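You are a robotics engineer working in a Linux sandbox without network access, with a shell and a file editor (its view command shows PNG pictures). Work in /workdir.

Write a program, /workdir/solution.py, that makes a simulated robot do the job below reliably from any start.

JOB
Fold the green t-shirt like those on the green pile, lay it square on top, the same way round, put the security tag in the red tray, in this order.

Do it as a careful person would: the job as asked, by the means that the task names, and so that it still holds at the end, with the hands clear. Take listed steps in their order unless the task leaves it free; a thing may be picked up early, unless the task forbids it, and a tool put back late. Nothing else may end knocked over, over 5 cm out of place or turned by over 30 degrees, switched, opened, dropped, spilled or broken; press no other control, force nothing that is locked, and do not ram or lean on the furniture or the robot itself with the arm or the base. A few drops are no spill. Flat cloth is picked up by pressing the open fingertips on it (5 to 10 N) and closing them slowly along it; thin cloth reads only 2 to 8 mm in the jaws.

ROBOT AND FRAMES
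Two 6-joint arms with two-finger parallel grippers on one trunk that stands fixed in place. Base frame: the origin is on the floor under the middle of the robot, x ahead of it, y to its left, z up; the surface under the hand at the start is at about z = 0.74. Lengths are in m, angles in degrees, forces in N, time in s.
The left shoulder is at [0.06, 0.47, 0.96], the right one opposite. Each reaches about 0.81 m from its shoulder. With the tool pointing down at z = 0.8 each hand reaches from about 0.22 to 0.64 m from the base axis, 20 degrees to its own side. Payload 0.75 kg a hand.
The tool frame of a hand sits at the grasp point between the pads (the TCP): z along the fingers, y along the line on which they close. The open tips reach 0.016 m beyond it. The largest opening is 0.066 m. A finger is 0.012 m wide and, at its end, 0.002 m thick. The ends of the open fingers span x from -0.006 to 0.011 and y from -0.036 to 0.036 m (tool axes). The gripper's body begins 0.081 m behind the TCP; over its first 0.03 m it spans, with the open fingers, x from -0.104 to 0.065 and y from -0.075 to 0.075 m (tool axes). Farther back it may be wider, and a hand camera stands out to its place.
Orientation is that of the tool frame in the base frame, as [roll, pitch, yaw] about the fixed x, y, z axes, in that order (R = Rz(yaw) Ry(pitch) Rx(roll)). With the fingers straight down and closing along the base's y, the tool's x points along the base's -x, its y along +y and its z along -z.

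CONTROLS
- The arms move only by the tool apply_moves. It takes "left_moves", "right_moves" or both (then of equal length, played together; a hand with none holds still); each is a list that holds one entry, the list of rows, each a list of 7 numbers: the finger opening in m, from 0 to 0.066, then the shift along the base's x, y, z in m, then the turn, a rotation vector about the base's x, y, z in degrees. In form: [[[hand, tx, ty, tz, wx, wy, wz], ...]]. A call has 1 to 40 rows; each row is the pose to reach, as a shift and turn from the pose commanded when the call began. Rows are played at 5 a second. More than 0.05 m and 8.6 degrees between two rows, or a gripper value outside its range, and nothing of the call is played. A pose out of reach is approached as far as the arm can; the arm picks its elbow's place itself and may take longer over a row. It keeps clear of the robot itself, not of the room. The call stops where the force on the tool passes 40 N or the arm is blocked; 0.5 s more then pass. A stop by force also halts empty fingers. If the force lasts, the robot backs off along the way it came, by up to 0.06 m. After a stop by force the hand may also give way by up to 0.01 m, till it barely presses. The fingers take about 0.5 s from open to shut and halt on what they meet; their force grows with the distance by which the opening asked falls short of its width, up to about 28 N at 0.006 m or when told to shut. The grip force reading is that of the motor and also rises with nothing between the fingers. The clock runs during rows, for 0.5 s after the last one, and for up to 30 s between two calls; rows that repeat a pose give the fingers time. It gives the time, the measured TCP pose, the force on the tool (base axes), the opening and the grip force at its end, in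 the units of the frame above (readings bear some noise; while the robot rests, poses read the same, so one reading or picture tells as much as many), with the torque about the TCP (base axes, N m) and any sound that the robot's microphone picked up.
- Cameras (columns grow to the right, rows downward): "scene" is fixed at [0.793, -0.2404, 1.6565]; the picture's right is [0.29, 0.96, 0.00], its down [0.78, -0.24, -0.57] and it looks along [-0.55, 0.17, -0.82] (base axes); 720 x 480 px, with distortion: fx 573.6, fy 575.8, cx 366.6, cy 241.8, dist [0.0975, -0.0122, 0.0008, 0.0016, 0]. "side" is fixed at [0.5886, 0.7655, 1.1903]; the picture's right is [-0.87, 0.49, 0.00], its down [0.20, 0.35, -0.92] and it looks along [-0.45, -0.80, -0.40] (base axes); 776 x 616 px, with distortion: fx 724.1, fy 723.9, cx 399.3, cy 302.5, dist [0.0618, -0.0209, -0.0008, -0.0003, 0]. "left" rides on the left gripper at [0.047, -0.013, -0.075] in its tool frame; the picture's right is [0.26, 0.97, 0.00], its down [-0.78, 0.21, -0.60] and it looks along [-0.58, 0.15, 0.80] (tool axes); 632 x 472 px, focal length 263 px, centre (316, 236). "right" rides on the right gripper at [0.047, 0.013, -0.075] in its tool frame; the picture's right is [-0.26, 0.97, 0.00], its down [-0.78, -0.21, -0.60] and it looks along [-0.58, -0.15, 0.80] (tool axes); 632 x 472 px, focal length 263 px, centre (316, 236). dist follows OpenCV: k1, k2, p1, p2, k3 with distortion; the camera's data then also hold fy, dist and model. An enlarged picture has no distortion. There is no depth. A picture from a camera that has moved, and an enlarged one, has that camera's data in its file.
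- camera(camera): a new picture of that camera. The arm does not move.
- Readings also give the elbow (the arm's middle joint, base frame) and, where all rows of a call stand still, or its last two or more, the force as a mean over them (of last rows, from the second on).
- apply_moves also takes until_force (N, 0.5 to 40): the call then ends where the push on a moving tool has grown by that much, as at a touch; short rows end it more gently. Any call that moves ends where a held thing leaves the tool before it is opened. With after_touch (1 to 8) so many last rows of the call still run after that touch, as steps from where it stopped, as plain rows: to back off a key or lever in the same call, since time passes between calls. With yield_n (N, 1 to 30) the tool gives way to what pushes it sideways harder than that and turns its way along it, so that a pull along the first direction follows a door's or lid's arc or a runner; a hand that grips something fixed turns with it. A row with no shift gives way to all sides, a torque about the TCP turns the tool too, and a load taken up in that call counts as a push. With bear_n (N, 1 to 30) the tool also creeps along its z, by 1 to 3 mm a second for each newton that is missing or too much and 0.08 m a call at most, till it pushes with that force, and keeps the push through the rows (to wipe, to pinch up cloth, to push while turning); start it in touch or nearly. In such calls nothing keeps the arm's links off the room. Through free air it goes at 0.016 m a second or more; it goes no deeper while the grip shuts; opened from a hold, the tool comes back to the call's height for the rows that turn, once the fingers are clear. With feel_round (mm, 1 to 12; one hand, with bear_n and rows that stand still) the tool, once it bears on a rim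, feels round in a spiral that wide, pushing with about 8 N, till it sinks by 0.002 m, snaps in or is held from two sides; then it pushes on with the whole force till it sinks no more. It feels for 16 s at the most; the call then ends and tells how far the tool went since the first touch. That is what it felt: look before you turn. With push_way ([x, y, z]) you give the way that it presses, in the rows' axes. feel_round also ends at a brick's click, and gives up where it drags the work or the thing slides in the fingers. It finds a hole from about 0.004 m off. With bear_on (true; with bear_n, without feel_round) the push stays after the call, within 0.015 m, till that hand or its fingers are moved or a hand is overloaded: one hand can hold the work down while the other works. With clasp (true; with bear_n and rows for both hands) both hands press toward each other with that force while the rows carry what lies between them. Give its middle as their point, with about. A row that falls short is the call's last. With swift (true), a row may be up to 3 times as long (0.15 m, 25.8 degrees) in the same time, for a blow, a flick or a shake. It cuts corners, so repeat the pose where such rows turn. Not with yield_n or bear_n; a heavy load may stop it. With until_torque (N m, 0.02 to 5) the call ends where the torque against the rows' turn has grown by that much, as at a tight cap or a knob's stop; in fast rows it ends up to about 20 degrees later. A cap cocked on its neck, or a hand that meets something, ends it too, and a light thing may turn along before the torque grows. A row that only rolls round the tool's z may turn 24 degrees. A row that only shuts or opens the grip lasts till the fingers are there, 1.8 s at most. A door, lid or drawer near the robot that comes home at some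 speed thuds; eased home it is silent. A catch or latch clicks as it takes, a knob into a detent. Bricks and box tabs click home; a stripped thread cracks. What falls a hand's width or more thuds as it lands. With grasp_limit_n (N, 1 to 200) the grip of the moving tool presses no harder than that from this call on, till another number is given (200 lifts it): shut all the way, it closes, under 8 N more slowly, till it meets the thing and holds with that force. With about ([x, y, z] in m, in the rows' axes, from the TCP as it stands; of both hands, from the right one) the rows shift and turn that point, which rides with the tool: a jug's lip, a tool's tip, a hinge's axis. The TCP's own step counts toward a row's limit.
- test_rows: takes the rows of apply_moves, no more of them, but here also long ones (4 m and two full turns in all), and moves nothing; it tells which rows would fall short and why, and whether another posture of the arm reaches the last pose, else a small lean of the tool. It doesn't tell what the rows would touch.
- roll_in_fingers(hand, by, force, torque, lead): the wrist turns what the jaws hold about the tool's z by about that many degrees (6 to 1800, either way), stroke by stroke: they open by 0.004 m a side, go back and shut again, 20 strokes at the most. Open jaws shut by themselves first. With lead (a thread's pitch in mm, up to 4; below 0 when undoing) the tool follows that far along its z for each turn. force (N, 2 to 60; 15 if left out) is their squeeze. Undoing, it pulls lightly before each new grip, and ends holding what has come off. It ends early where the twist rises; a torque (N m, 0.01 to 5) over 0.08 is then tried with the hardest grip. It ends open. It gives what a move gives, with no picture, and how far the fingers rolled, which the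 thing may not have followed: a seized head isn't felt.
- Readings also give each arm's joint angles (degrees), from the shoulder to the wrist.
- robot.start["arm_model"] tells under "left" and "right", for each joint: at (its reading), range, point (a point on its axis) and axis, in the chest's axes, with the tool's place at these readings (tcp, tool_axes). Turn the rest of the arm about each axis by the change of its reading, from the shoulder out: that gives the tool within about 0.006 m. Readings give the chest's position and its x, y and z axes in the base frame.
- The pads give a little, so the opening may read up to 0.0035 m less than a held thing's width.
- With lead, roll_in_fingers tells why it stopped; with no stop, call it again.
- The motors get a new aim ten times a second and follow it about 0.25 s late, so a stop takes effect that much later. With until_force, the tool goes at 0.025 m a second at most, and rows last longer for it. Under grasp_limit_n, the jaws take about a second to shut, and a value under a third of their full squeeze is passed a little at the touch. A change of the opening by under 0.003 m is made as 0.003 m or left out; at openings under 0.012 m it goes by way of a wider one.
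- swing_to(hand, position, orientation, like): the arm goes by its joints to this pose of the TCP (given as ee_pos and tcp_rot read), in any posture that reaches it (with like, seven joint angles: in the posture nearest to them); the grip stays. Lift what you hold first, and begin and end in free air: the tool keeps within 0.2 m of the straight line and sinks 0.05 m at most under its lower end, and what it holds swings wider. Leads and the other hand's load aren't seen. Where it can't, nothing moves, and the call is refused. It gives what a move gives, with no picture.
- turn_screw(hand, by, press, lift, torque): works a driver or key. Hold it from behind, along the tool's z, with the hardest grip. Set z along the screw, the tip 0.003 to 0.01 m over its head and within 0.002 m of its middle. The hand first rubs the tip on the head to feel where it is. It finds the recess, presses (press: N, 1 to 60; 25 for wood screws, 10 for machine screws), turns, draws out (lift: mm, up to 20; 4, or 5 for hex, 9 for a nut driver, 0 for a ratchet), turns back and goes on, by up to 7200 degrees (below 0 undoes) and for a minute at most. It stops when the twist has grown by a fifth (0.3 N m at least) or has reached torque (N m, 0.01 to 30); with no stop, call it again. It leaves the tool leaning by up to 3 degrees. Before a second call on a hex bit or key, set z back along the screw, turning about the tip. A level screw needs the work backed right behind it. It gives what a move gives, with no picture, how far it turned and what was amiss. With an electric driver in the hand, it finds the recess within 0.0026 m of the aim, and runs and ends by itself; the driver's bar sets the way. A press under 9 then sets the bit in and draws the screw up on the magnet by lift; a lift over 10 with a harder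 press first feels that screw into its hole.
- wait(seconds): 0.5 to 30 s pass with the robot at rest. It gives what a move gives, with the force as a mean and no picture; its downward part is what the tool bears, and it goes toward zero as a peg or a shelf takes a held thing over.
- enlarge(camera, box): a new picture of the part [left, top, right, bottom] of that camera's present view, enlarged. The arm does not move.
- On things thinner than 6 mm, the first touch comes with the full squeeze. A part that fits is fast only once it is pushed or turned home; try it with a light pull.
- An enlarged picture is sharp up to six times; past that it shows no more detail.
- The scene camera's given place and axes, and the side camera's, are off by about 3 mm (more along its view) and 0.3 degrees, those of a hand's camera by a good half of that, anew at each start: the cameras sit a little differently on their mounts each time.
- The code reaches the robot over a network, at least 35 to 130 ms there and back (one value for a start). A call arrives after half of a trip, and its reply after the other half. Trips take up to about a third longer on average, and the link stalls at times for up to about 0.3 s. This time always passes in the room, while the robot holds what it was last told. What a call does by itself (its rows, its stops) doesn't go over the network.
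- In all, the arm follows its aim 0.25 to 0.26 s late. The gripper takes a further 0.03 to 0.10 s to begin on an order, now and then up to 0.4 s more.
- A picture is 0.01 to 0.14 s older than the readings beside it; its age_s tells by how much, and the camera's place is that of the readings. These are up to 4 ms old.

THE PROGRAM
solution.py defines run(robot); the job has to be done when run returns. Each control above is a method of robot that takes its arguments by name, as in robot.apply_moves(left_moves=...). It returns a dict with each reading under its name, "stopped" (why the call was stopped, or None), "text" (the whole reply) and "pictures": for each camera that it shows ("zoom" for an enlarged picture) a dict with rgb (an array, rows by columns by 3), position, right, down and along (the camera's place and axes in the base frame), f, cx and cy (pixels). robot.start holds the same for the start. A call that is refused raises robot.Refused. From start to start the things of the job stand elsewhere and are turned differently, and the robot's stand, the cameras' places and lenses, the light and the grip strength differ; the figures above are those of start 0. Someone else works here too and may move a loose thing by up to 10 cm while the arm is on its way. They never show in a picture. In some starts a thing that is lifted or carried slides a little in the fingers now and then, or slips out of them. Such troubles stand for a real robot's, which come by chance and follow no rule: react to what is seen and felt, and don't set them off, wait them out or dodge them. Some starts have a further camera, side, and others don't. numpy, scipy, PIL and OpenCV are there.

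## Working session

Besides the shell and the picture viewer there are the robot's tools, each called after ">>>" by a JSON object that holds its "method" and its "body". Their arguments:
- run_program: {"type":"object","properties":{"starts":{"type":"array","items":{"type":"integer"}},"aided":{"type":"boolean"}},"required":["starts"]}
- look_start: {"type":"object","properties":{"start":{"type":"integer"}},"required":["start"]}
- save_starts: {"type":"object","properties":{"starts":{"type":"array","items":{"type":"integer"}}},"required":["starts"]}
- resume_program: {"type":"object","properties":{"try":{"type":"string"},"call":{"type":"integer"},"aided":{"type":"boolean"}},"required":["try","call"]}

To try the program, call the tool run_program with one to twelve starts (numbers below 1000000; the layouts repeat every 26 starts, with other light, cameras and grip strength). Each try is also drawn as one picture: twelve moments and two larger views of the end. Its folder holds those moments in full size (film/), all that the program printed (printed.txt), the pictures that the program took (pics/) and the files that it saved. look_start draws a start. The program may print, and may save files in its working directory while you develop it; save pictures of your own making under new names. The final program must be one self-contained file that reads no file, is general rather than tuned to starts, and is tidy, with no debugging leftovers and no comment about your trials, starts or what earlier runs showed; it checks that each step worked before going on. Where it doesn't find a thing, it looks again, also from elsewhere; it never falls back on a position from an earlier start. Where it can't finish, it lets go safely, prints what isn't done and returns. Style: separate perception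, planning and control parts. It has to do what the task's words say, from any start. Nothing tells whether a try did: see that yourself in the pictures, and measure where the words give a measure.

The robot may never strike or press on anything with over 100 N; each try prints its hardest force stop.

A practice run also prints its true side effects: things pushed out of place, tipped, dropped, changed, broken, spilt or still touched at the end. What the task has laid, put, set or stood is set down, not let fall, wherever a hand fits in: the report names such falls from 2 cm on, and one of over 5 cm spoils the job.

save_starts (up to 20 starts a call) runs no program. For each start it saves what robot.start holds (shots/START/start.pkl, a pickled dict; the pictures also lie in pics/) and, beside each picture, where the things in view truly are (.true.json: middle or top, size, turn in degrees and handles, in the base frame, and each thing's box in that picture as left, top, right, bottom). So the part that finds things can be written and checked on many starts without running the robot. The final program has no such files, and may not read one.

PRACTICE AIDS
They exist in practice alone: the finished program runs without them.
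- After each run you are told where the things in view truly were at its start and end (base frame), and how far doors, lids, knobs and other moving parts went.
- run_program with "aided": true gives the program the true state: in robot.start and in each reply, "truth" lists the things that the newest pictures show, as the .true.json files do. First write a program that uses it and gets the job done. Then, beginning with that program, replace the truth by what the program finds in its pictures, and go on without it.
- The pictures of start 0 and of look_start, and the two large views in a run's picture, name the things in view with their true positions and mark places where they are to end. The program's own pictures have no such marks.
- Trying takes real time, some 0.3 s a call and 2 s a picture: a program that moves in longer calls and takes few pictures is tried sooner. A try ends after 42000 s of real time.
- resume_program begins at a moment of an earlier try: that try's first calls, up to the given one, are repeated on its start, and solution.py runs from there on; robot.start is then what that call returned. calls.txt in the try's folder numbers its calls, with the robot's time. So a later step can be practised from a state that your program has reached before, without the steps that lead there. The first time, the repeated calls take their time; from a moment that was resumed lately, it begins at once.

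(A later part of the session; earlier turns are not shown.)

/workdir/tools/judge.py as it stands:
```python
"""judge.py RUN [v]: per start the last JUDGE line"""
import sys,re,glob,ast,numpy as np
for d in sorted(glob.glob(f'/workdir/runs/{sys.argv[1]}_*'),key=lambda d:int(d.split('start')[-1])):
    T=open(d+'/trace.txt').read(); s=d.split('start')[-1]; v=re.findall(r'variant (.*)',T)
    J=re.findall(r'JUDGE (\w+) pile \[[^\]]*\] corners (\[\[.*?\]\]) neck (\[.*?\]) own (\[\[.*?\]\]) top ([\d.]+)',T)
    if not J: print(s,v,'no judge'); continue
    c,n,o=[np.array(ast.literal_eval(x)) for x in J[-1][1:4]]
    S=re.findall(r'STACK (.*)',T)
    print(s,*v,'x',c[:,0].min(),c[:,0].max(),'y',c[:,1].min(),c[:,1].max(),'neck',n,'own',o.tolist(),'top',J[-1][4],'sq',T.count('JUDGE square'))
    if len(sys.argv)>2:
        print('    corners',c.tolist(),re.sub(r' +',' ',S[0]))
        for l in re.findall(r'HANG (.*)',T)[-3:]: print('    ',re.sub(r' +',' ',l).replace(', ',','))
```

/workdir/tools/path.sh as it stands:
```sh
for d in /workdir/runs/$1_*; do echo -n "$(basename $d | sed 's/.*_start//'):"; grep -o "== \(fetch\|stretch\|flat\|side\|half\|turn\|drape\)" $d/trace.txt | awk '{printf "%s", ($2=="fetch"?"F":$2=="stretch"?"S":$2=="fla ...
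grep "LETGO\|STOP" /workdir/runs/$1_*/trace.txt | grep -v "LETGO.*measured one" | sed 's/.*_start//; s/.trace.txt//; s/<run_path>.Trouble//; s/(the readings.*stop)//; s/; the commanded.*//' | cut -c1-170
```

>>> {"method": "run_program", "body": {"starts": [182,183,184,185,186,187,190,192,193,194,198,202], "aided": true}}

```text
start 182: the program ran to its end; ended at 598 s after 352 calls; force stops 0; side effects: none; picture: runs/028_start182/film.png
truly, at the start (base frame, m): green t-shirt middle [0.485, 0.009, 0.768], its own corners (two of the hem, then the upper outer ends) [[0.538, -0.048, 0.742], [0.448, -0.013, 0.741], [0.547, 0.069, 0.741], [0.531, 0.026, 0.777]], the middle of its top edge [0.521, 0.034, 0.769], 22% lying open; security tag middle [0.309, -0.449, 0.751], turned 12.0 degrees; red tray top [0.339, 0.314, 0.744], turned 105.0 degrees; red tray middle [0.339, 0.314, 0.755], turned -75.0 degrees; folded green t-shirt middle [0.516, -0.397, 0.792], turned -78.0 degrees; folded green t-shirt middle [0.522, -0.399, 0.771], turned -77.0 degrees; folded green t-shirt middle [0.527, -0.391, 0.75], turned -79.0 degrees
truly, at the end (base frame, m): green t-shirt middle [0.462, -0.389, 0.817], its own corners (two of the hem, then the upper outer ends) [[0.551, -0.337, 0.807], [0.55, -0.456, 0.809], [0.495, -0.352, 0.823], [0.474, -0.4, 0.808]], the middle of its top edge [0.579, -0.36, 0.804], 27% lying open; security tag middle [0.344, 0.31, 0.755], turned -49.0 degrees; red tray top [0.342, 0.316, 0.744], turned 106.0 degrees; folded green t-shirt middle [0.495, -0.387, 0.792], turned -78.0 degrees; red tray middle [0.342, 0.316, 0.755], turned -74.0 degrees; folded green t-shirt middle [0.5, -0.384, 0.771], turned -76.0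 degrees; folded green t-shirt middle [0.503, -0.376, 0.75], turned -78.0 degrees

start 183: the program ran to its end; ended at 601 s after 386 calls; force stops 2, the hardest at 47 N; side effects: none; picture: runs/028_start183/film.png
truly, at the start (base frame, m): green t-shirt middle [0.404, 0.125, 0.768], its own corners (two of the hem, then the upper outer ends) [[0.428, 0.052, 0.742], [0.361, 0.121, 0.741], [0.486, 0.154, 0.741], [0.453, 0.122, 0.776]], the middle of its top edge [0.447, 0.134, 0.769], 22% lying open; security tag middle [0.366, -0.263, 0.751], turned 178.0 degrees; red tray top [0.413, 0.34, 0.744], turned 103.0 degrees; red tray middle [0.413, 0.34, 0.755], turned -77.0 degrees; folded green t-shirt middle [0.603, -0.304, 0.792], turned -116.0 degrees; folded green t-shirt middle [0.601, -0.309, 0.771], turned -115.0 degrees; folded green t-shirt middle [0.608, -0.305, 0.75], turned -118.0 degrees
truly, at the end (base frame, m): green t-shirt middle [0.555, -0.278, 0.816], its own corners (two of the hem, then the upper outer ends) [[0.64, -0.271, 0.811], [0.561, -0.376, 0.806], [0.594, -0.31, 0.805], [0.598, -0.219, 0.813]], the middle of its top edge [0.663, -0.334, 0.803], 27% lying open; security tag middle [0.298, -0.398, 0.751], turned 177.0 degrees; red tray top [0.414, 0.339, 0.744], turned 103.0 degrees; red tray middle [0.414, 0.339, 0.755], turned -77.0 degrees; folded green t-shirt middle [0.568, -0.267, 0.792], turned -131.0 degrees; folded green t-shirt middle [0.56, -0.281, 0.771], turned -128.0 degrees
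Stopped: a thing to be slid is out of reach
Not done: fold the shirt; lay it square on the pile; put the tag in the tray

start 184: the program ran to its end; ended at 630 s after 408 calls; force stops 0; side effects: none; picture: runs/028_start184/film.png
truly, at the start (base frame, m): green t-shirt middle [0.466, -0.165, 0.768], its own corners (two of the hem, then the upper outer ends) [[0.532, -0.205, 0.742], [0.437, -0.196, 0.741], [0.51, -0.089, 0.741], [0.506, -0.135, 0.776]], the middle of its top edge [0.494, -0.13, 0.769], 22% lying open; security tag middle [0.322, -0.432, 0.751], turned 81.0 degrees; red tray top [0.49, 0.141, 0.744], turned 120.0 degrees; red tray middle [0.49, 0.141, 0.755], turned -60.0 degrees; folded green t-shirt middle [0.567, -0.529, 0.792], turned -106.0 degrees; folded green t-shirt middle [0.567, -0.541, 0.771], turned -105.0 degrees; folded green t-shirt middle [0.574, -0.535, 0.75], turned -107.0 degrees
truly, at the end (base frame, m): green t-shirt middle [0.542, -0.509, 0.816], its own corners (two of the hem, then the upper outer ends) [[0.593, -0.465, 0.804], [0.549, -0.625, 0.788], [0.611, -0.496, 0.809], [0.578, -0.513, 0.803]], the middle of its top edge [0.668, -0.554, 0.792], 32% lying open; security tag middle [0.493, 0.135, 0.755], turned 84.0 degrees; red tray top [0.495, 0.14, 0.744], turned 120.0 degrees; folded green t-shirt middle [0.552, -0.514, 0.792], turned -107.0 degrees; folded green t-shirt middle [0.551, -0.524, 0.771], turned -104.0 degrees; folded green t-shirt middle [0.555, -0.519, 0.75], turned -106.0 degrees

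start 185: the program ran to its end; ended at 553 s after 343 calls; force stops 0; side effects: security tag was let fall 2 cm into its place; picture: runs/028_start185/film.png
truly, at the start (base frame, m): green t-shirt middle [0.411, -0.118, 0.768], its own corners (two of the hem, then the upper outer ends) [[0.479, -0.155, 0.742], [0.383, -0.15, 0.741], [0.453, -0.041, 0.741], [0.45, -0.087, 0.776]], the middle of its top edge [0.438, -0.082, 0.769], 22% lying open; security tag middle [0.325, -0.407, 0.751], turned 148.0 degrees; red tray top [0.354, 0.108, 0.744], turned 69.0 degrees; red tray middle [0.354, 0.108, 0.755], turned -111.0 degrees; folded green t-shirt middle [0.504, -0.589, 0.792], turned -76.0 degrees; folded green t-shirt middle [0.51, -0.592, 0.771], turned -74.0 degrees; folded green t-shirt middle [0.514, -0.583, 0.75], turned -77.0 degrees
truly, at the end (base frame, m): green t-shirt middle [0.456, -0.574, 0.817], its own corners (two of the hem, then the upper outer ends) [[0.497, -0.507, 0.804], [0.506, -0.64, 0.804], [0.475, -0.573, 0.809], [0.511, -0.532, 0.811]], the middle of its top edge [0.59, -0.552, 0.804], 31% lying open; security tag middle [0.361, 0.1, 0.755], turned 149.0 degrees; red tray top [0.358, 0.109, 0.744], turned 69.0 degrees; folded green t-shirt middle [0.483, -0.576, 0.792], turned -79.0 degrees; folded green t-shirt middle [0.491, -0.572, 0.771], turned -78.0 degrees; folded green t-shirt middle [0.495, -0.564, 0.75], turned -81.0 degrees; red tray middle [0.358, 0.109, 0.755], turned -111.0 degrees

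start 186: the program ran to its end; ended at 585 s after 355 calls; force stops 0; side effects: none; picture: runs/028_start186/film.png
truly, at the start (base frame, m): green t-shirt middle [0.431, -0.163, 0.768], its own corners (two of the hem, then the upper outer ends) [[0.469, -0.231, 0.742], [0.391, -0.175, 0.741], [0.507, -0.12, 0.741], [0.481, -0.157, 0.777]], the middle of its top edge [0.473, -0.147, 0.769], 22% lying open; security tag middle [0.274, -0.598, 0.751], turned 174.0 degrees; red tray top [0.476, 0.201, 0.744], turned 64.0 degrees; folded green t-shirt middle [0.489, -0.501, 0.792], turned -76.0 degrees; folded green t-shirt middle [0.495, -0.504, 0.771], turned -75.0 degrees; folded green t-shirt middle [0.499, -0.495, 0.75], turned -77.0 degrees; red tray middle [0.476, 0.201, 0.755], turned -116.0 degrees
truly, at the end (base frame, m): green t-shirt middle [0.466, -0.517, 0.816], its own corners (two of the hem, then the upper outer ends) [[0.548, -0.462, 0.81], [0.565, -0.589, 0.805], [0.486, -0.524, 0.811], [0.49, -0.481, 0.815]], the middle of its top edge [0.581, -0.49, 0.804], 28% lying open; security tag middle [0.475, 0.201, 0.755], turned 158.0 degrees; red tray top [0.475, 0.201, 0.744], turned 64.0 degrees; folded green t-shirt middle [0.481, -0.518, 0.792], turned -79.0 degrees; folded green t-shirt middle [0.486, -0.515, 0.771], turned -77.0 degrees; folded green t-shirt middle [0.489, -0.506, 0.75], turned -79.0 degrees; red tray middle [0.475, 0.201, 0.755], turned -116.0 degrees

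start 187: the program ran to its end; ended at 587 s after 368 calls; force stops 0; side effects: none; picture: runs/028_start187/film.png
truly, at the start (base frame, m): green t-shirt middle [0.514, -0.091, 0.768], its own corners (two of the hem, then the upper outer ends) [[0.576, -0.138, 0.742], [0.482, -0.119, 0.741], [0.565, -0.021, 0.741], [0.557, -0.066, 0.776]], the middle of its top edge [0.545, -0.06, 0.769], 22% lying open; security tag middle [0.303, -0.31, 0.751], turned -161.0 degrees; red tray top [0.417, 0.186, 0.744], turned 83.0 degrees; red tray middle [0.417, 0.186, 0.755], turned -97.0 degrees; folded green t-shirt middle [0.561, -0.52, 0.792], turned -102.0 degrees; folded green t-shirt middle [0.563, -0.534, 0.771], turned -101.0 degrees; folded green t-shirt middle [0.569, -0.527, 0.75], turned -104.0 degrees
truly, at the end (base frame, m): green t-shirt middle [0.539, -0.515, 0.816], its own corners (two of the hem, then the upper outer ends) [[0.622, -0.471, 0.816], [0.558, -0.605, 0.804], [0.572, -0.532, 0.809], [0.602, -0.462, 0.816]], the middle of its top edge [0.665, -0.554, 0.801], 32% lying open; security tag middle [0.423, 0.177, 0.755], turned -160.0 degrees; red tray top [0.422, 0.185, 0.744], turned 83.0 degrees; folded green t-shirt middle [0.551, -0.522, 0.792], turned -103.0 degrees; folded green t-shirt middle [0.552, -0.532, 0.771], turned -100.0 degrees; red tray middle [0.422, 0.185, 0.755], turned -97.0 degrees; folded green t-shirt middle [0.555, -0.524, 0.75], turned -101.0 degrees

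start 190: the program ran to its end; ended at 552 s after 341 calls; force stops 0; side effects: none; picture: runs/028_start190/film.png
truly, at the start (base frame, m): green t-shirt middle [0.489, 0.224, 0.768], its own corners (two of the hem, then the upper outer ends) [[0.527, 0.156, 0.742], [0.449, 0.212, 0.741], [0.565, 0.268, 0.741], [0.539, 0.23, 0.776]], the middle of its top edge [0.531, 0.24, 0.769], 22% lying open; security tag middle [0.478, -0.378, 0.751], turned -50.0 degrees; red tray top [0.498, 0.406, 0.744], turned 112.0 degrees; folded green t-shirt middle [0.531, -0.17, 0.792], turned -99.0 degrees; red tray middle [0.498, 0.406, 0.755], turned -68.0 degrees; folded green t-shirt middle [0.533, -0.183, 0.771], turned -98.0 degrees; folded green t-shirt middle [0.539, -0.179, 0.75], turned -100.0 degrees
truly, at the end (base frame, m): green t-shirt middle [0.514, -0.144, 0.817], its own corners (two of the hem, then the upper outer ends) [[0.613, -0.105, 0.812], [0.543, -0.236, 0.805], [0.56, -0.145, 0.829], [0.598, -0.117, 0.809]], the middle of its top edge [0.636, -0.162, 0.804], 29% lying open; security tag middle [0.498, 0.401, 0.755], turned -6.0 degrees; red tray top [0.498, 0.406, 0.744], turned 112.0 degrees; red tray middle [0.498, 0.406, 0.755], turned -68.0 degrees; folded green t-shirt middle [0.532, -0.15, 0.792], turned -91.0 degrees; folded green t-shirt middle [0.532, -0.159, 0.771], turned -91.0 degrees

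start 192: the program ran to its end; ended at 561 s after 360 calls; force stops 0; side effects: none; picture: runs/028_start192/film.png
truly, at the start (base frame, m): green t-shirt middle [0.393, 0.035, 0.768], its own corners (two of the hem, then the upper outer ends) [[0.451, -0.017, 0.742], [0.359, 0.01, 0.741], [0.45, 0.101, 0.741], [0.438, 0.057, 0.777]], the middle of its top edge [0.427, 0.064, 0.769], 22% lying open; security tag middle [0.298, -0.203, 0.751], turned 24.0 degrees; red tray top [0.419, 0.318, 0.744], turned 60.0 degrees; red tray middle [0.419, 0.318, 0.755], turned -120.0 degrees; folded green t-shirt middle [0.503, -0.312, 0.792], turned -69.0 degrees; folded green t-shirt middle [0.51, -0.319, 0.771], turned -68.0 degrees; folded green t-shirt middle [0.513, -0.309, 0.75], turned -71.0 degrees
truly, at the end (base frame, m): green t-shirt middle [0.471, -0.316, 0.818], its own corners (two of the hem, then the upper outer ends) [[0.496, -0.234, 0.804], [0.541, -0.353, 0.804], [0.48, -0.376, 0.829], [0.508, -0.279, 0.803]], the middle of its top edge [0.598, -0.283, 0.804], 29% lying open; security tag middle [0.423, 0.317, 0.755], turned 53.0 degrees; red tray top [0.425, 0.319, 0.744], turned 60.0 degrees; folded green t-shirt middle [0.498, -0.316, 0.792], turned -71.0 degrees; red tray middle [0.425, 0.319, 0.755], turned -120.0 degrees; folded green t-shirt middle [0.499, -0.316, 0.771], turned -68.0 degrees; folded green t-shirt middle [0.501, -0.307, 0.75], turned -70.0 degrees

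start 193: the program ran to its end; ended at 610 s after 355 calls; force stops 0; side effects: none; picture: runs/028_start193/film.png
truly, at the start (base frame, m): green t-shirt middle [0.515, -0.09, 0.768], its own corners (two of the hem, then the upper outer ends) [[0.562, -0.152, 0.742], [0.476, -0.108, 0.741], [0.584, -0.037, 0.741], [0.563, -0.078, 0.777]], the middle of its top edge [0.554, -0.069, 0.769], 22% lying open; security tag middle [0.329, -0.282, 0.751], turned -108.0 degrees; red tray top [0.39, 0.236, 0.744], turned 113.0 degrees; red tray middle [0.39, 0.236, 0.755], turned -67.0 degrees
truly, at the end (base frame, m): green t-shirt middle [0.57, -0.364, 0.813], its own corners (two of the hem, then the upper outer ends) [[0.585, -0.279, 0.814], [0.633, -0.394, 0.809], [0.604, -0.362, 0.813], [0.615, -0.3, 0.813]], the middle of its top edge [0.711, -0.342, 0.804], 30% lying open; security tag middle [0.393, 0.231, 0.755], turned -109.0 degrees; red tray top [0.394, 0.238, 0.744], turned 113.0 degrees; red tray middle [0.394, 0.238, 0.755], turned -67.0 degrees; folded green t-shirt middle [0.609, -0.365, 0.792], turned -75.0 degrees; folded green t-shirt middle [0.607, -0.364, 0.771], turned -74.0 degrees; folded green t-shirt middle [0.608, -0.355, 0.75], turned -76.0 degrees

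start 194: the program ran to its end; ended at 586 s after 352 calls; force stops 0; side effects: none; picture: runs/028_start194/film.png
truly, at the start (base frame, m): green t-shirt middle [0.549, 0.164, 0.768], its own corners (two of the hem, then the upper outer ends) [[0.62, 0.132, 0.742], [0.524, 0.13, 0.741], [0.584, 0.244, 0.741], [0.586, 0.198, 0.776]], the middle of its top edge [0.573, 0.201, 0.769], 22% lying open; security tag middle [0.458, -0.169, 0.751], turned 28.0 degrees; red tray top [0.464, 0.42, 0.744], turned 76.0 degrees; red tray middle [0.464, 0.42, 0.755], turned -104.0 degrees; folded green t-shirt middle [0.554, -0.339, 0.792], turned -72.0 degrees; folded green t-shirt middle [0.56, -0.345, 0.771], turned -71.0 degrees; folded green t-shirt middle [0.563, -0.335, 0.75], turned -74.0 degrees
truly, at the end (base frame, m): green t-shirt middle [0.51, -0.329, 0.815], its own corners (two of the hem, then the upper outer ends) [[0.534, -0.287, 0.809], [0.553, -0.362, 0.808], [0.567, -0.354, 0.803], [0.574, -0.289, 0.812]], the middle of its top edge [0.653, -0.288, 0.804], 32% lying open; security tag middle [0.468, 0.418, 0.755], turned 32.0 degrees; red tray top [0.464, 0.42, 0.744], turned 76.0 degrees; red tray middle [0.464, 0.42, 0.755], turned -104.0 degrees; folded green t-shirt middle [0.541, -0.324, 0.792], turned -68.0 degrees; folded green t-shirt middle [0.539, -0.33, 0.771], turned -67.0 degrees; folded green t-shirt middle [0.54, -0.321, 0.75], turned -69.0 degrees

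start 198: the program ran to its end; ended at 581 s after 356 calls; force stops 0; side effects: none; picture: runs/028_start198/film.png
truly, at the start (base frame, m): green t-shirt middle [0.461, 0.154, 0.768], its own corners (two of the hem, then the upper outer ends) [[0.509, 0.093, 0.742], [0.423, 0.135, 0.741], [0.528, 0.209, 0.741], [0.509, 0.167, 0.777]], the middle of its top edge [0.499, 0.176, 0.769], 22% lying open; security tag middle [0.35, -0.375, 0.751], turned 173.0 degrees; red tray top [0.382, 0.363, 0.744], turned 63.0 degrees; folded green t-shirt middle [0.422, -0.182, 0.792], turned -101.0 degrees; folded green t-shirt middle [0.424, -0.197, 0.771], turned -100.0 degrees; folded green t-shirt middle [0.43, -0.19, 0.75], turned -103.0 degrees; red tray middle [0.382, 0.363, 0.755], turned -117.0 degrees
truly, at the end (base frame, m): green t-shirt middle [0.394, -0.187, 0.816], its own corners (two of the hem, then the upper outer ends) [[0.494, -0.121, 0.814], [0.43, -0.247, 0.81], [0.428, -0.195, 0.821], [0.47, -0.158, 0.806]], the middle of its top edge [0.52, -0.231, 0.804], 32% lying open; security tag middle [0.38, 0.358, 0.755], turned 84.0 degrees; red tray top [0.384, 0.361, 0.744], turned 63.0 degrees; red tray middle [0.384, 0.361, 0.755], turned -117.0 degrees; folded green t-shirt middle [0.42, -0.196, 0.792], turned -104.0 degrees; folded green t-shirt middle [0.425, -0.208, 0.771], turned -100.0 degrees; folded green t-shirt middle [0.431, -0.201, 0.75], turned -102.0 degrees

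start 202: the program ran to its end; ended at 569 s after 358 calls; force stops 0; side effects: none; picture: runs/028_start202/film.png
truly, at the start (base frame, m): green t-shirt middle [0.509, 0.153, 0.768], its own corners (two of the hem, then the upper outer ends) [[0.574, 0.109, 0.742], [0.479, 0.124, 0.741], [0.557, 0.226, 0.741], [0.551, 0.18, 0.776]], the middle of its top edge [0.539, 0.186, 0.769], 22% lying open; security tag middle [0.408, -0.153, 0.751], turned 160.0 degrees; red tray top [0.377, 0.383, 0.744], turned 60.0 degrees; red tray middle [0.377, 0.383, 0.755], turned -120.0 degrees; folded green t-shirt middle [0.633, -0.2, 0.792], turned -98.0 degrees; folded green t-shirt middle [0.635, -0.213, 0.771], turned -97.0 degrees; folded green t-shirt middle [0.641, -0.21, 0.75], turned -100.0 degrees
truly, at the end (base frame, m): green t-shirt middle [0.619, -0.175, 0.813], its own corners (two of the hem, then the upper outer ends) [[0.661, -0.091, 0.769], [0.667, -0.258, 0.816], [0.712, -0.166, 0.803], [0.664, -0.125, 0.803]], the middle of its top edge [0.754, -0.181, 0.804], 33% lying open; security tag middle [0.38, 0.377, 0.755], turned 158.0 degrees; red tray top [0.384, 0.382, 0.744], turned 60.0 degrees; red tray middle [0.384, 0.382, 0.755], turned -120.0 degrees
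```

```bash
cd /workdir && bash tools/path.sh 028 2>&1 | cut -c1-260 | head -60; python3 tools/judge.py 028 2>&1 | cut -c1-220 | head -40
```

```text
182:Sl|htd  183:Sl|htdSFSFSFSSFSF  184:SFl|htd  185:Sl|htd  186:SFl|htd  187:SFl|htd  190:Sl|htd  192:Sl|htd  193:SFl|htd  194:Sl|htd  198:Sl|htd  202:Sl|htd  
182:[222 379s 3676r] STOP apply_moves stopped in row 5 (right hand): the held thing left the tool
183:[241 384s 3494r] LETGO : the pile is not to be seen
183:[259 417s 3792r] STOP apply_moves stopped in row 19 (right hand): the force on the tool passed its limit at 47 N 
183:[270 436s 3924r] STOP apply_moves stopped in row 23 (right hand): the force on the tool passed its limit at 40 N 
183:[288 464s 4177r] LETGO : the shirt is out of reach
183:[289 466s 4179r] LETGO : the shirt is out of reach
183:[337 532s 4429r] LETGO : the shirt is out of reach
183:[344 538s 4436r] LETGO : a thing to be slid is out of reach
183:[351 546s 4442r] LETGO : a thing to be slid is out of reach
183:[352 549s 4443r] LETGO : a thing to be slid is out of reach
183:[385 599s 4586r] LETGO : a thing to be slid is out of reach
184:[44 64s 139r] STOP apply_moves stopped in row 6 (left hand): the held thing left the tool
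184:[321 517s 4237r] STOP apply_moves stopped in row 4 (left hand): the held thing left the tool
182 x -132 93 y -91 94 neck [88  9] own [[65, 37], [39, -79], [7, 34], [-23, -8]] top 0.839 sq 0
183 [] no judge
184 x -106 119 y -87 93 neck [123  -4] own [[25, 59], [30, -107], [51, 34], [25, 9]] top 0.842 sq 2
185 x -128 116 y -91 92 neck [110   3] own [[27, 65], [10, -67], [-7, 4], [36, 38]] top 0.846 sq 0
186 x -102 108 y -90 101 neck [104   8] own [[76, 42], [69, -86], [4, -7], [16, 35]] top 0.839 sq 2
187 x -109 118 y -104 96 neck [118  -6] own [[58, 66], [25, -79], [23, -5], [36, 70]] top 0.839 sq 2
190 x -128 116 y -65 95 neck [104 -10] own [[80, 46], [12, -86], [28, 5], [65, 34]] top 0.844 sq 2
192 x -120 102 y -88 96 neck [105  -1] own [[25, 78], [29, -49], [-37, -51], [22, 32]] top 0.842 sq 2
193 x -131 101 y -92 94 neck [104  -4] own [[-1, 89], [16, -34], [-4, 4], [23, 61]] top 0.842 sq 1
194 x -130 114 y -76 102 neck [117  -9] own [[7, 37], [-3, -40], [13, -38], [44, 20]] top 0.845 sq 2
198 x -133 108 y -99 97 neck [105 -10] own [[53, 91], [22, -48], [8, 2], [40, 49]] top 0.847 sq 1
202 x -114 103 y -104 106 neck [116  12] own [[20, 99], [31, -68], [73, 26], [24, 65]] top 0.841 sq 2
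```

```bash
cd /workdir && cat src/e_job.py
```

```text
# ======================================================================
# The job
# ======================================================================

FOLDING, STACKING, TAG_AWAY = "fold the shirt", "lay it square on the pile", "put the tag in the tray"
PILE_BACK, TRAY_BACK = "put the pile back", "put the tray back"
COLLAR_SLACK = 0.019        # so far the laid shirt's collar may lie off the pile's middle line


class Job:
    def __init__(self, robot):
        self.calibration = Calibration()
        self.arms = Arms(robot, self.calibration)
        self.eyes = Eyes(robot, self.arms, self.calibration)
        self.hands = Hands(self.arms, self.eyes)
        self.undone = {FOLDING, STACKING, TAG_AWAY}
        self.table = self.cloth = self.tag = self.tray = self.tray_home = self.pile_home = None
        self.frame, self.folded = None, set()           # of the spread shirt, and its sides that are folded in
        self.pile = self.top = self.top_height = None   # the frames of the pile and of the shirt on top
        self.stretches = 0                              # later ones try other tips of the shirt
        self.beneath = None                             # the pile as seen from the shirt, once that is laid on it

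    def persist(self, step, *args, tries=3, then=None):
        """Does a step; after trouble lets go and does it anew."""
        for left in reversed(range(tries)):
            try:
                return step(*args)
            except Trouble:
                self.hands.let_go()
                if not left:
                    raise
                if then:
                    then()

    # ---------------------------------------------------------------- looking

    def calibrate(self):
        """Looks over the table and measures the arms' errors on what stands there; returns the pictures.

        It is done again if the pictures disagree, as when a thing is moved meanwhile."""
        for _ in range(3):
            views = []
            for index, poses in enumerate(zip(*(survey_poses(hand) for hand in HANDS))):
                views += self.hands.views_from(dict(zip(HANDS, poses)))
                views += [self.eyes.view(name) for name in self.eyes.fixed if index == 3]
            self.eyes.learn_fingers(views)
            self.calibration.fit(views)
            self.pile = find_pile([view for view in views if view.name in HANDS])
            views += self.look_at_pile()
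            if self.calibration.fit(views) < 1.5:
                break
        return views

    def survey(self):
        """Finds the table's edges and all things on it."""
        views = self.calibrate()
        self.table = Table(*table_edges(views))
        views = [view for view in views if view.name in HANDS]
        self.top, self.top_height = find_top_shirt(views, self.pile) or (self.top, self.top_height)
        self.pile = self.pile_home = self.top
        self.tray, self.tag = (self.find(kind, None, views) for kind in ("tray", "tag"))
        self.cloth = self.cloth_in(views) or self.look()

    def views_of(self, x, y):
        """Pictures of a place from above, by the hands that reach there."""
        hands = [hand for hand in HANDS if y * SIDE[hand] > -0.2]
        views = []
        if len(hands) == 2:
            for lean in (0.0, 27.0):
                views += self.hands.views({hand: Hold((x, y + 0.19 * SIDE[hand], 1.08 + lean / 900.0), -98.0 * SIDE[hand], lean)
                                           for hand in HANDS})
        else:
            for aside, yaw in ((-0.09, -60.0), (0.07, 30.0)):
                views += self.hands.views({hand: Hold((max(x - 0.06, 0.3), y - aside * SIDE[hand], 1.08), yaw * SIDE[hand])
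                                           for hand in hands})
        return views

    def views_over(self, pile, along):
        return [view for pose in overhead_poses(pile, along) for view in self.hands.views_from({"right": pose})]

    def cloth_in(self, views):
        return find_cloth(views, [block(PILE_SIZE[0] + 0.035, PILE_SIZE[1] + 0.03, self.pile, PILE_TOP + 0.003)])

    def look(self, spot=None):
        """Looks at the shirt anew: where it is expected, else to both sides."""
        x, y = self.table.spread[:2] - [SHIRT_LENGTH / 2, 0.0] if spot is None else spot[:2]
        for place in ((x, np.clip(y, -0.15, 0.15)), (0.45, -0.3), (0.45, 0.3)):
            cloth = self.cloth_in(self.views_of(*place))
            if cloth:
                self.cloth, self.frame = cloth, None if self.frame is None else cloth.fit(self.frame, self.folded)
                return cloth
        raise Trouble("the shirt is not to be seen")

    def find(self, kind, near, views=()):
        """The tray or the tag: in some pictures, else looked for around its last place, else all over the table."""
        state = find_thing(views, kind, near)
        if state is None and near is not None:
            state = find_thing(self.views_of(*near[:2]), kind, near)
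        for y in (-0.45, 0.0, 0.35, -0.65):
            if state is None:
                state = find_thing(self.views_of(0.42, y), kind)
        if state is None:
            raise Trouble(f"the {kind} is not to be seen")
        return state

    def look_at_pile(self):
        """Finds the pile by its top shirt, near its last place or else on its side of the table; returns the pictures."""
        last = [] if self.pile is None else [self.pile]
        for place in last + [np.array([0.5, y, 0.0]) for y in (-0.2, -0.4, -0.6)]:
            views = self.views_over(place, -0.035)
            found = find_top_shirt(views, place)
            if found is not None:
                self.top, self.top_height = found
                self.pile = self.top if self.beneath is None else frame_from(self.beneath, self.top)
                return views
        raise Trouble("the pile is not to be seen")

    # ---------------------------------------------------------------- the tray, the tag and the pile

    def approach(self, kind, state, hand, stages):
        """Comes down to the tray or the tag through the Holds that stages gives for it; follows it if it has moved."""
        stage, searched = 0, False
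        for _ in range(8):
            holds = stages(state)
            if stage == 0:
                self.hands.travel({**self.hands.idle(), hand: carrying(hand, *holds[0])})
            else:
                self.hands.place(hand, carrying(hand, *holds[stage]))
            before, seen = state, find_thing([self.eyes.view(hand)], kind, state)
            if seen is None and not searched:
                state, stage, searched = self.find(kind, state), 0, True
                continue
            state = state if seen is None else seen
            stage = stage + 1 if distance(state[:2], before[:2]) < 0.02 else 0
            if stage == len(holds):
                return state
        raise Trouble(f"the {kind} could not be approached")

    def move_tray(self, goal):
        """Lifts the tray a little by its left wall and sets it down in another frame."""
        def over(frame, spot, z):
            yaw = wrap(2 * frame[2]) / 2
            return Hold(at(placed(spot, (*frame[:2], yaw)), TABLE_Z + z), yaw)

        wall = (0.0, TRAY_SIZE[1] / 2 - 0.003)
        start = self.tray = self.approach("tray", self.tray, "left", lambda frame: [over(frame, (-0.01, 0.01), 0.2)])
        self.tray_home = start if self.tray_home is None else self.tray_home
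        self.undone.add(TRAY_BACK)
        self.hands.must({"left": [to(carrying("left", *over(start, wall, 0.055)), 0.04)]})
        self.hands.grasp("left", over(start, wall, 0.013), 0.0005)
        self.hands.bring("left", [over(start, wall, 0.025), over(goal, wall, 0.025)])
        self.hands.set_down("left", over(goal, wall, 0.015), 0.035)
        self.tray = self.find("tray", goal)
        if distance(self.tray[:2], goal[:2]) > 0.025 or abs(wrap(2 * (self.tray[2] - goal[2]))) > 30.0:
            raise Trouble("the tray does not stand where it should")

    def move_tag(self, hand, goal):
        """Carries the tag low over the table to a spot, or into the tray if the goal is that."""
        pile = Box(self.pile, PILE_SIZE, PILE_TOP + 0.01 if self.beneath is None else STACK_TOP + 0.005)
        tray = Box(self.tray, TRAY_SIZE, TABLE_Z + TRAY_SIZE[2])
        around = ([pile], goal[2]) if goal is self.tray else ([pile, tray],)
        holds = []

        def stages(tag):
            if not holds or distance(holds[0].tip[:2], tag[:2]) > 0.02:
                holds[:] = level_holds(hand, self.table.tag_way(hand, tag, goal, pile, tray), *around)
            return [holds[0]._replace(tip=at(tag, TABLE_Z + z)) for z in (0.12, 0.045)]

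        self.tag = self.approach("tag", self.tag, hand, stages)
        self.hands.grasp(hand, holds[0]._replace(tip=at(self.tag, holds[0].tip[2])), 0.03)
        self.hands.bring(hand, holds[1:-1])
        self.tag = np.r_[goal[:2], 0.0]
        self.hands.set_down(hand, holds[-1], OPEN)

    def slide_pile(self, goal):
        """Presses on the pile and slides it into a frame."""
        for within in (0.012, 0.015, 0.025, 0.035):
            way, turn = goal[:2] - self.pile[:2], wrap(goal[2] - self.pile[2])
            if near_to(self.pile, goal, within, 500.0 * within):
                return
            if within == 0.035:
                raise Trouble("the pile did not slide into place")
            self.undone.add(PILE_BACK)
            self.hands.slide(self.pile, goal[:2] + 0.012 * unit(way), PILE_TOP, 1.08 * turn)
            self.pile = goal
            self.look_at_pile()

    def push_pile(self, goal):
        """Pushes the pile into a frame by its sides, so that the shirt on top stays as it lies."""
        for count in range(8):
            if near_to(self.pile, goal, 0.02 + 0.002 * count, 12.0 + count):
                break
            push = pile_push(self.pile, goal, self.tag)
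            if push is None:
                break
            self.hands.push("right", push[1])
            self.pile = push[0]
            self.look_at_pile()

    def make_room(self):
        """Moves the tray, the tag and the pile out of the shirt's way."""
        berth = self.table.tray_berth(self.tray)
        if berth is not None:
            self.persist(self.move_tray, berth)
        aside = self.table.pile_berth(self.pile_home)
        berth = self.table.tag_berth(self.tag, [self.pile_home, aside, self.table.pile_dock(aside)])
        if berth is not None:
            self.persist(self.move_tag, "right", berth)
            self.tag = self.find("tag", self.tag)
        self.persist(self.slide_pile, aside, then=self.look_at_pile)

    def put_back(self):
        """Returns the pile and the tray to their places."""
        if PILE_BACK in self.undone:
            self.persist(self.slide_pile if self.beneath is None else self.push_pile, self.pile_home, then=self.look_at_pile)
            if near_to(self.pile, self.pile_home, 0.045, 27.0):
                self.undone.remove(PILE_BACK)
        if TRAY_BACK in self.undone:
            self.persist(self.move_tray, self.tray_home)
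            self.undone.remove(TRAY_BACK)

    def put_tag_in_tray(self):
        for _ in range(7):
            self.tray, self.tag = self.find("tray", self.tray), self.find("tag", self.tag)
            if (np.abs(seen_from(self.tag[:2], self.tray)) < np.array(TRAY_SIZE[:2]) / 2 - 0.015).all():
                return self.undone.remove(TAG_AWAY)
            try:
                self.move_tag(*self.table.tag_leg(self.tag, self.tray, self.pile))
            except Trouble:
                self.hands.let_go()
        raise Trouble("the tag did not get into the tray")

    # ---------------------------------------------------------------- spreading

    def take(self, plan, opening=0.036):
        """Pinches the shirt as a plan says; looks and plans anew if it has moved or is missed."""
        for attempt in range(3):
            pinches = plan(self.cloth)
            if not pinches or None in pinches:
                raise Trouble("the shirt is out of reach")
            views = self.hands.hover(pinches, opening)
            there = attempt or self.hands.holding or all(map(self.cloth.still_in, views, [pinch.spot for pinch in pinches]))
            if there and self.hands.pinch(pinches, opening):
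                return pinches
            if self.hands.holding:
                break
            self.look(self.cloth.centre)
        raise Trouble("the shirt could not be pinched")

    def fetch(self, handle):
        """Brings the tip that a handle picks within the left hand's reach; returns the handle that picks it there.

        A heap is slid; a shirt that is too wide for that is drawn by the tip."""
        shift = [max(0.5, self.table.near + 0.22), self.table.y + 0.05] - handle(self.cloth)
        if self.cloth.outline[:, 1].max() + shift[1] < self.table.y + 0.27:
            spot = points_of(self.cloth.field < 0.8 * self.cloth.field.min()).mean(0)
            self.hands.slide(spot, spot + shift, TABLE_Z + 0.025)
            self.look(spot + shift)
            return handle
        hand = min(HANDS, key=lambda hand: distance(handle(self.cloth), SHOULDER[hand][:2]))
        if hand == "left":
            return handle
        pinch, = self.take(lambda cloth: [tip_pinch(cloth, hand, handle(cloth))], 0.044)
        x, y = max(self.table.near + 0.04, 0.32), self.table.y
        self.hands.carry({hand: [at(pinch.spot, 0.9), (0.56, y - 0.12, 1.2), (0.58, y - 0.12, 1.16), (x + 0.12, y - 0.04, 0.95),
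                                 (x, y + 0.04, 0.765)]})
        self.hands.release(opening=0.04)
        self.look()
        return lambda cloth: min(cloth.tips(), key=lambda tip: distance(tip, (x - 0.01, y + 0.05)))

    def stretch(self, rank):
        """Hangs the shirt from a tip, takes the tip farthest from that too, and lays it out between them."""
        def handle(cloth):
            return cloth.handle(rank)

        first = tip_pinch(self.cloth, "left", handle(self.cloth))
        fetched = self.fetch(handle) if first is None or first.lean > 30.0 else handle
        first, = self.take(lambda cloth: [tip_pinch(cloth, "left", fetched(cloth))], 0.044)
        x, y = max(0.48, self.table.near + 0.2), self.table.y
        self.hands.carry({"left": [at(first.spot, 0.9), (x, y - 0.08, 1.23), (x, y - 0.1, 1.19),
                                   (x, y + 0.06, 0.98), (x, y + 0.27, 0.8)]})
        self.cloth = self.cloth_in(self.hands.views({"right": Hold((x - 0.15, y - 0.16, 1.08), 0.0)}))
        if not self.cloth:
            raise Trouble("the shirt is not to be seen")
        held = self.arms.tip("left")[:2]
        second, = self.take(lambda cloth: [tip_pinch(cloth, "right", cloth.trailing(held))], 0.044)
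        half = min(0.22, distance(second.spot[:2], held) / 2 + 0.025)
        start = max(self.table.near + 0.02, 0.27)
        path = ((x - 0.06, 0.95), (start, 1.1), (start, 1.06), (start + 0.15, 0.92), (start + 0.35, 0.765))
        self.hands.carry({hand: [(ahead, y + SIDE[hand] * half, z) for ahead, z in path] for hand in HANDS})
        # The right sleeve is turned in on top, so that it cannot end up under the shirt.
        self.hands.carry({"right": [(start + 0.35 - back, y - half + inward, z)
                                    for back, inward, z in ((0.005, 0.03, 0.8), (0.015, 0.08, 0.8), (0.025, 0.115, 0.775))]}, 0.14)
        self.hands.release(opening=0.04)

    def lay_by_hem(self, hem):
        """Lifts the shirt by the corners of its hem and draws it out flat toward the robot."""
        self.take(lambda cloth: hem_pinches(cloth, hem))
        span = HEM_WIDTH - 0.034
        y, end = self.table.y, self.table.spread[0] - SHIRT_LENGTH + 0.02
        top = TABLE_Z + SHIRT_LENGTH + 0.025
        far, farther = farthest_for_both(y, span, top), farthest_for_both(y, span, top - 0.06)
        path = ((hem[0] + 0.05, 0.86, 0), (far - 0.2, top - 0.1, 0), (far - 0.1, top, 0), (far, top, 0),
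                (farther, top - 0.06, 0), ((farther + end) / 2 + 0.02, 0.93, 20), (end + 0.05, 0.785, 15),
                (end, TABLE_Z + 0.015, 0))
        self.hands.carry({hand: [Hold((x, y + SIDE[hand] * span / 2, z), -90.0 * SIDE[hand], lean, 0.0)
                                 for x, z, lean in path] for hand in HANDS})
        self.hands.release((-0.008, 0.0))

    def spread(self):
        """Works on the shirt until it lies flat, face down, with its hem toward the robot."""
        lays, amiss = 0, False
        for _ in range(10):
            hem = None if amiss else hem_to_lift(self.cloth)
            if hem is None:
                self.stretches += 1
                self.stretch(max(self.stretches - 2, 0) % 3)
            elif hem[0] < self.table.near + 0.004:
                spot = placed([0.2, 0.0], hem)
                self.hands.slide(spot, spot + [0.07, 0.0], TABLE_Z + 0.008)
                hem = None
            else:
                self.lay_by_hem(hem)
            cloth = self.look()
            lays, amiss = 0 if hem is None else lays + 1, False
            if lays:
                frame = cloth.fit(self.table.spread)
                share = cloth.share(placed(BODY_OUTLINE, frame), self.table.near)
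                collar_out = frame[0] > self.table.spread[0] - 0.028 and (cloth.collar_depth(frame) > 0.006 or lays > 2)
                amiss = cloth.printed or share < (0.905 if lays > 1 else 0.7) or lays > 3
                if not amiss and collar_out and (share > 0.94 or lays > 1):
                    self.frame = frame
                    return
        raise Trouble("the shirt did not spread")

    # ---------------------------------------------------------------- folding

    def fold_over(self, plan, height, side=None):
        """Takes a point of the shirt over to its goal, if a plan finds one; the side given is then folded in."""
        if not plan(self.cloth):
            return
        pinch, = self.take(plan)
        start, goal = self.arms.tip(pinch.hand), at(pinch.goal, TABLE_Z + height)
        self.hands.carry({pinch.hand: arc(start, goal, max(0.4 * distance(start, goal), 0.025))}, 0.16)
        self.hands.release(0.012 * unit(goal - start)[:2])
        self.folded |= {side} - {None}
        self.look()

    def fold_in(self, side, part):
        """Folds in what stands out on a part of one side."""
        reach = self.cloth.sleeve_reach(self.frame, side)
        self.fold_over(lambda cloth: side_fold(cloth, self.frame, side, part, self.table.near),
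                       0.03 if side < 0 and part is not HEM else 0.018, side)
        if part is SLEEVE and reach > HEM_WIDTH / 2 - 0.02:
            self.fold_over(lambda cloth: sleeve_tuck(self.frame, side, reach), 0.03)

    def fold_sides(self):
        """Folds both sides in, so that a strip as wide as the pile is left."""
        for part in (SLEEVE, HEM, ANYWHERE):
            for side in (1, -1):
                self.persist(self.fold_in, side, part, then=self.look)
            self.push_on()

    def strip(self):
        """The frame of the strip that the side folds have left."""
        frame, widths = self.cloth.strip(self.frame)
        if widths.min() < 0.115 or widths.max() > PILE_SIZE[1] + 0.04:
            raise Trouble("the shirt does not lie as a strip")
        return frame

    def push_on(self):
        """Slides the shirt away from the robot if its hem lies too near to be pinched."""
        hem = self.frame[0] - SHIRT_LENGTH
        if hem < max(self.table.near - 0.015, NEAREST_X - 0.03):
            shift = np.array([max(self.table.near + 0.03, NEAREST_X + 0.01) - hem, 0.0])
            spot = placed([-0.14, 0.0], self.frame)
            spot[0] = min(spot[0], 0.61 - shift[0])
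            self.hands.slide(spot, spot + shift, TABLE_Z + 0.015)
            self.look()

    def fold_half(self):
        """Lays the hem on the shoulders; returns the frame of the package, x toward its collar."""
        pinches = self.take(lambda cloth: end_pinches(cloth, self.strip(), -0.38, -1, 0.01, max(NEAREST_X, self.table.near + 0.008)))
        frame = self.strip()
        paths = half_fold(self.cloth, frame, pinches)
        self.hands.carry(paths, 0.14)
        self.hands.release(0.012 * direction(frame[2]))
        package, size = self.look(paths["left"][-1].tip[:2] - [0.08, 0.07]).box(frame[2])
        if np.abs(size + SETTLING - PILE_SIZE).max() > 0.028:
            raise Trouble("the shirt did not fold in half")
        self.frame = None
        return package

    # ---------------------------------------------------------------- stacking

    def turn_round(self, package):
        """Slides the package nearer and turns its crease away from the robot; returns its frame, x toward the crease."""
        for _ in range(3):
            if distance(package[:2], self.table.turning[:2]) > 0.04:
                self.hands.slide(package, self.table.turning, TABLE_Z + 0.012)
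                package = self.look(self.table.turning).box(package[2])[0]
        package = package - [0.0, 0.0, 180.0]
        for goal in (self.table.turning, self.table.lifting, self.table.lifting):
            turn = wrap(goal[2] - package[2])
            if distance(package[:2], goal[:2]) > 0.025 or abs(turn) > 14.0:
                self.hands.slide(package, goal, TABLE_Z + 0.012, 1.08 * turn)
                package = self.look(goal).box(goal[2])[0]
        return package

    def lay_on_pile(self, package):
        """Lifts the package by its crease and draws it onto the pile from beyond, collar side up."""
        def plan(cloth):
            return end_pinches(cloth, cloth.box(package[2])[0], 0.05, 1, 0.01)

        if plan(self.cloth) is None:
            raise Trouble("the folded shirt is out of reach")
        self.persist(self.slide_pile, self.table.pile_dock(self.pile, hull(self.cloth.outline), plan(self.cloth)[1]),
                     then=self.look_at_pile)
        pinches = self.take(plan, 0.044)
        transfer = Transfer(*self.cloth.box(package[2]), pinches)
        self.hands.carry(transfer.lift(self.pile), 0.12)
        self.drape(transfer)
        self.hands.release(-0.012 * direction(self.pile[2]), 0.03)
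        self.look_at_stack()

    def drape(self, transfer):
        self.hands.settle(HANDS, 0.004)
        self.hands.carry(transfer.lay(self.pile), 0.12)

    def look_at_stack(self):
        """Finds how the shirt lies on the pile, which has stayed in its place, and whether that is square."""
        pile = self.pile
        views = self.look_at_pile()
        if self.top_height < PILE_TOP + 0.008 or distance(self.top[:2], pile[:2]) > 0.07:
            raise Trouble("the shirt does not lie on the pile")
        self.pile, self.beneath = pile, frame_in(pile, self.top)
        views += self.views_over(pile, 0.06)
        self.undone.add(STACKING)
        if max(abs(collar_offset(self.top, pile)), overhang(views, pile).max()) < 0.025:
            self.undone.remove(STACKING)
        return views

    def square_up(self):
        """Slides the chest of the laid shirt until its collar lies on the pile's middle line."""
        for _ in range(2):
            if abs(collar_offset(self.top, self.pile)) > COLLAR_SLACK:
                self.hands.slide(*collar_slide(self.top, self.pile), STACK_TOP - 0.01)
                self.look_at_stack()

    # ---------------------------------------------------------------- all steps

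    def fold_and_stack(self):
        self.make_room()
        self.persist(self.spread, then=self.look)
        self.fold_sides()
        package = self.persist(self.fold_half, then=self.look)
        self.undone.discard(FOLDING)
        self.lay_on_pile(self.turn_round(package))

    def begin_anew(self):
        self.undone.add(FOLDING)
        self.frame, self.folded, self.stretches = None, set(), 0
        self.look()

    def do(self):
        self.persist(self.survey, tries=2)
        try:
            self.persist(self.fold_and_stack, then=self.begin_anew)
            self.persist(self.square_up, then=self.look_at_stack)
        finally:
            self.put_back()
        self.put_tag_in_tray()


def run(robot):
    job = Job(robot)
    try:
        job.do()
        job.hands.travel(job.hands.idle())
    except (Trouble, robot.Refused) as trouble:
        print(f"Stopped: {trouble}")
        job.hands.let_go()
    if job.undone:
        print("Not done:", "; ".join(sorted(job.undone)))
```

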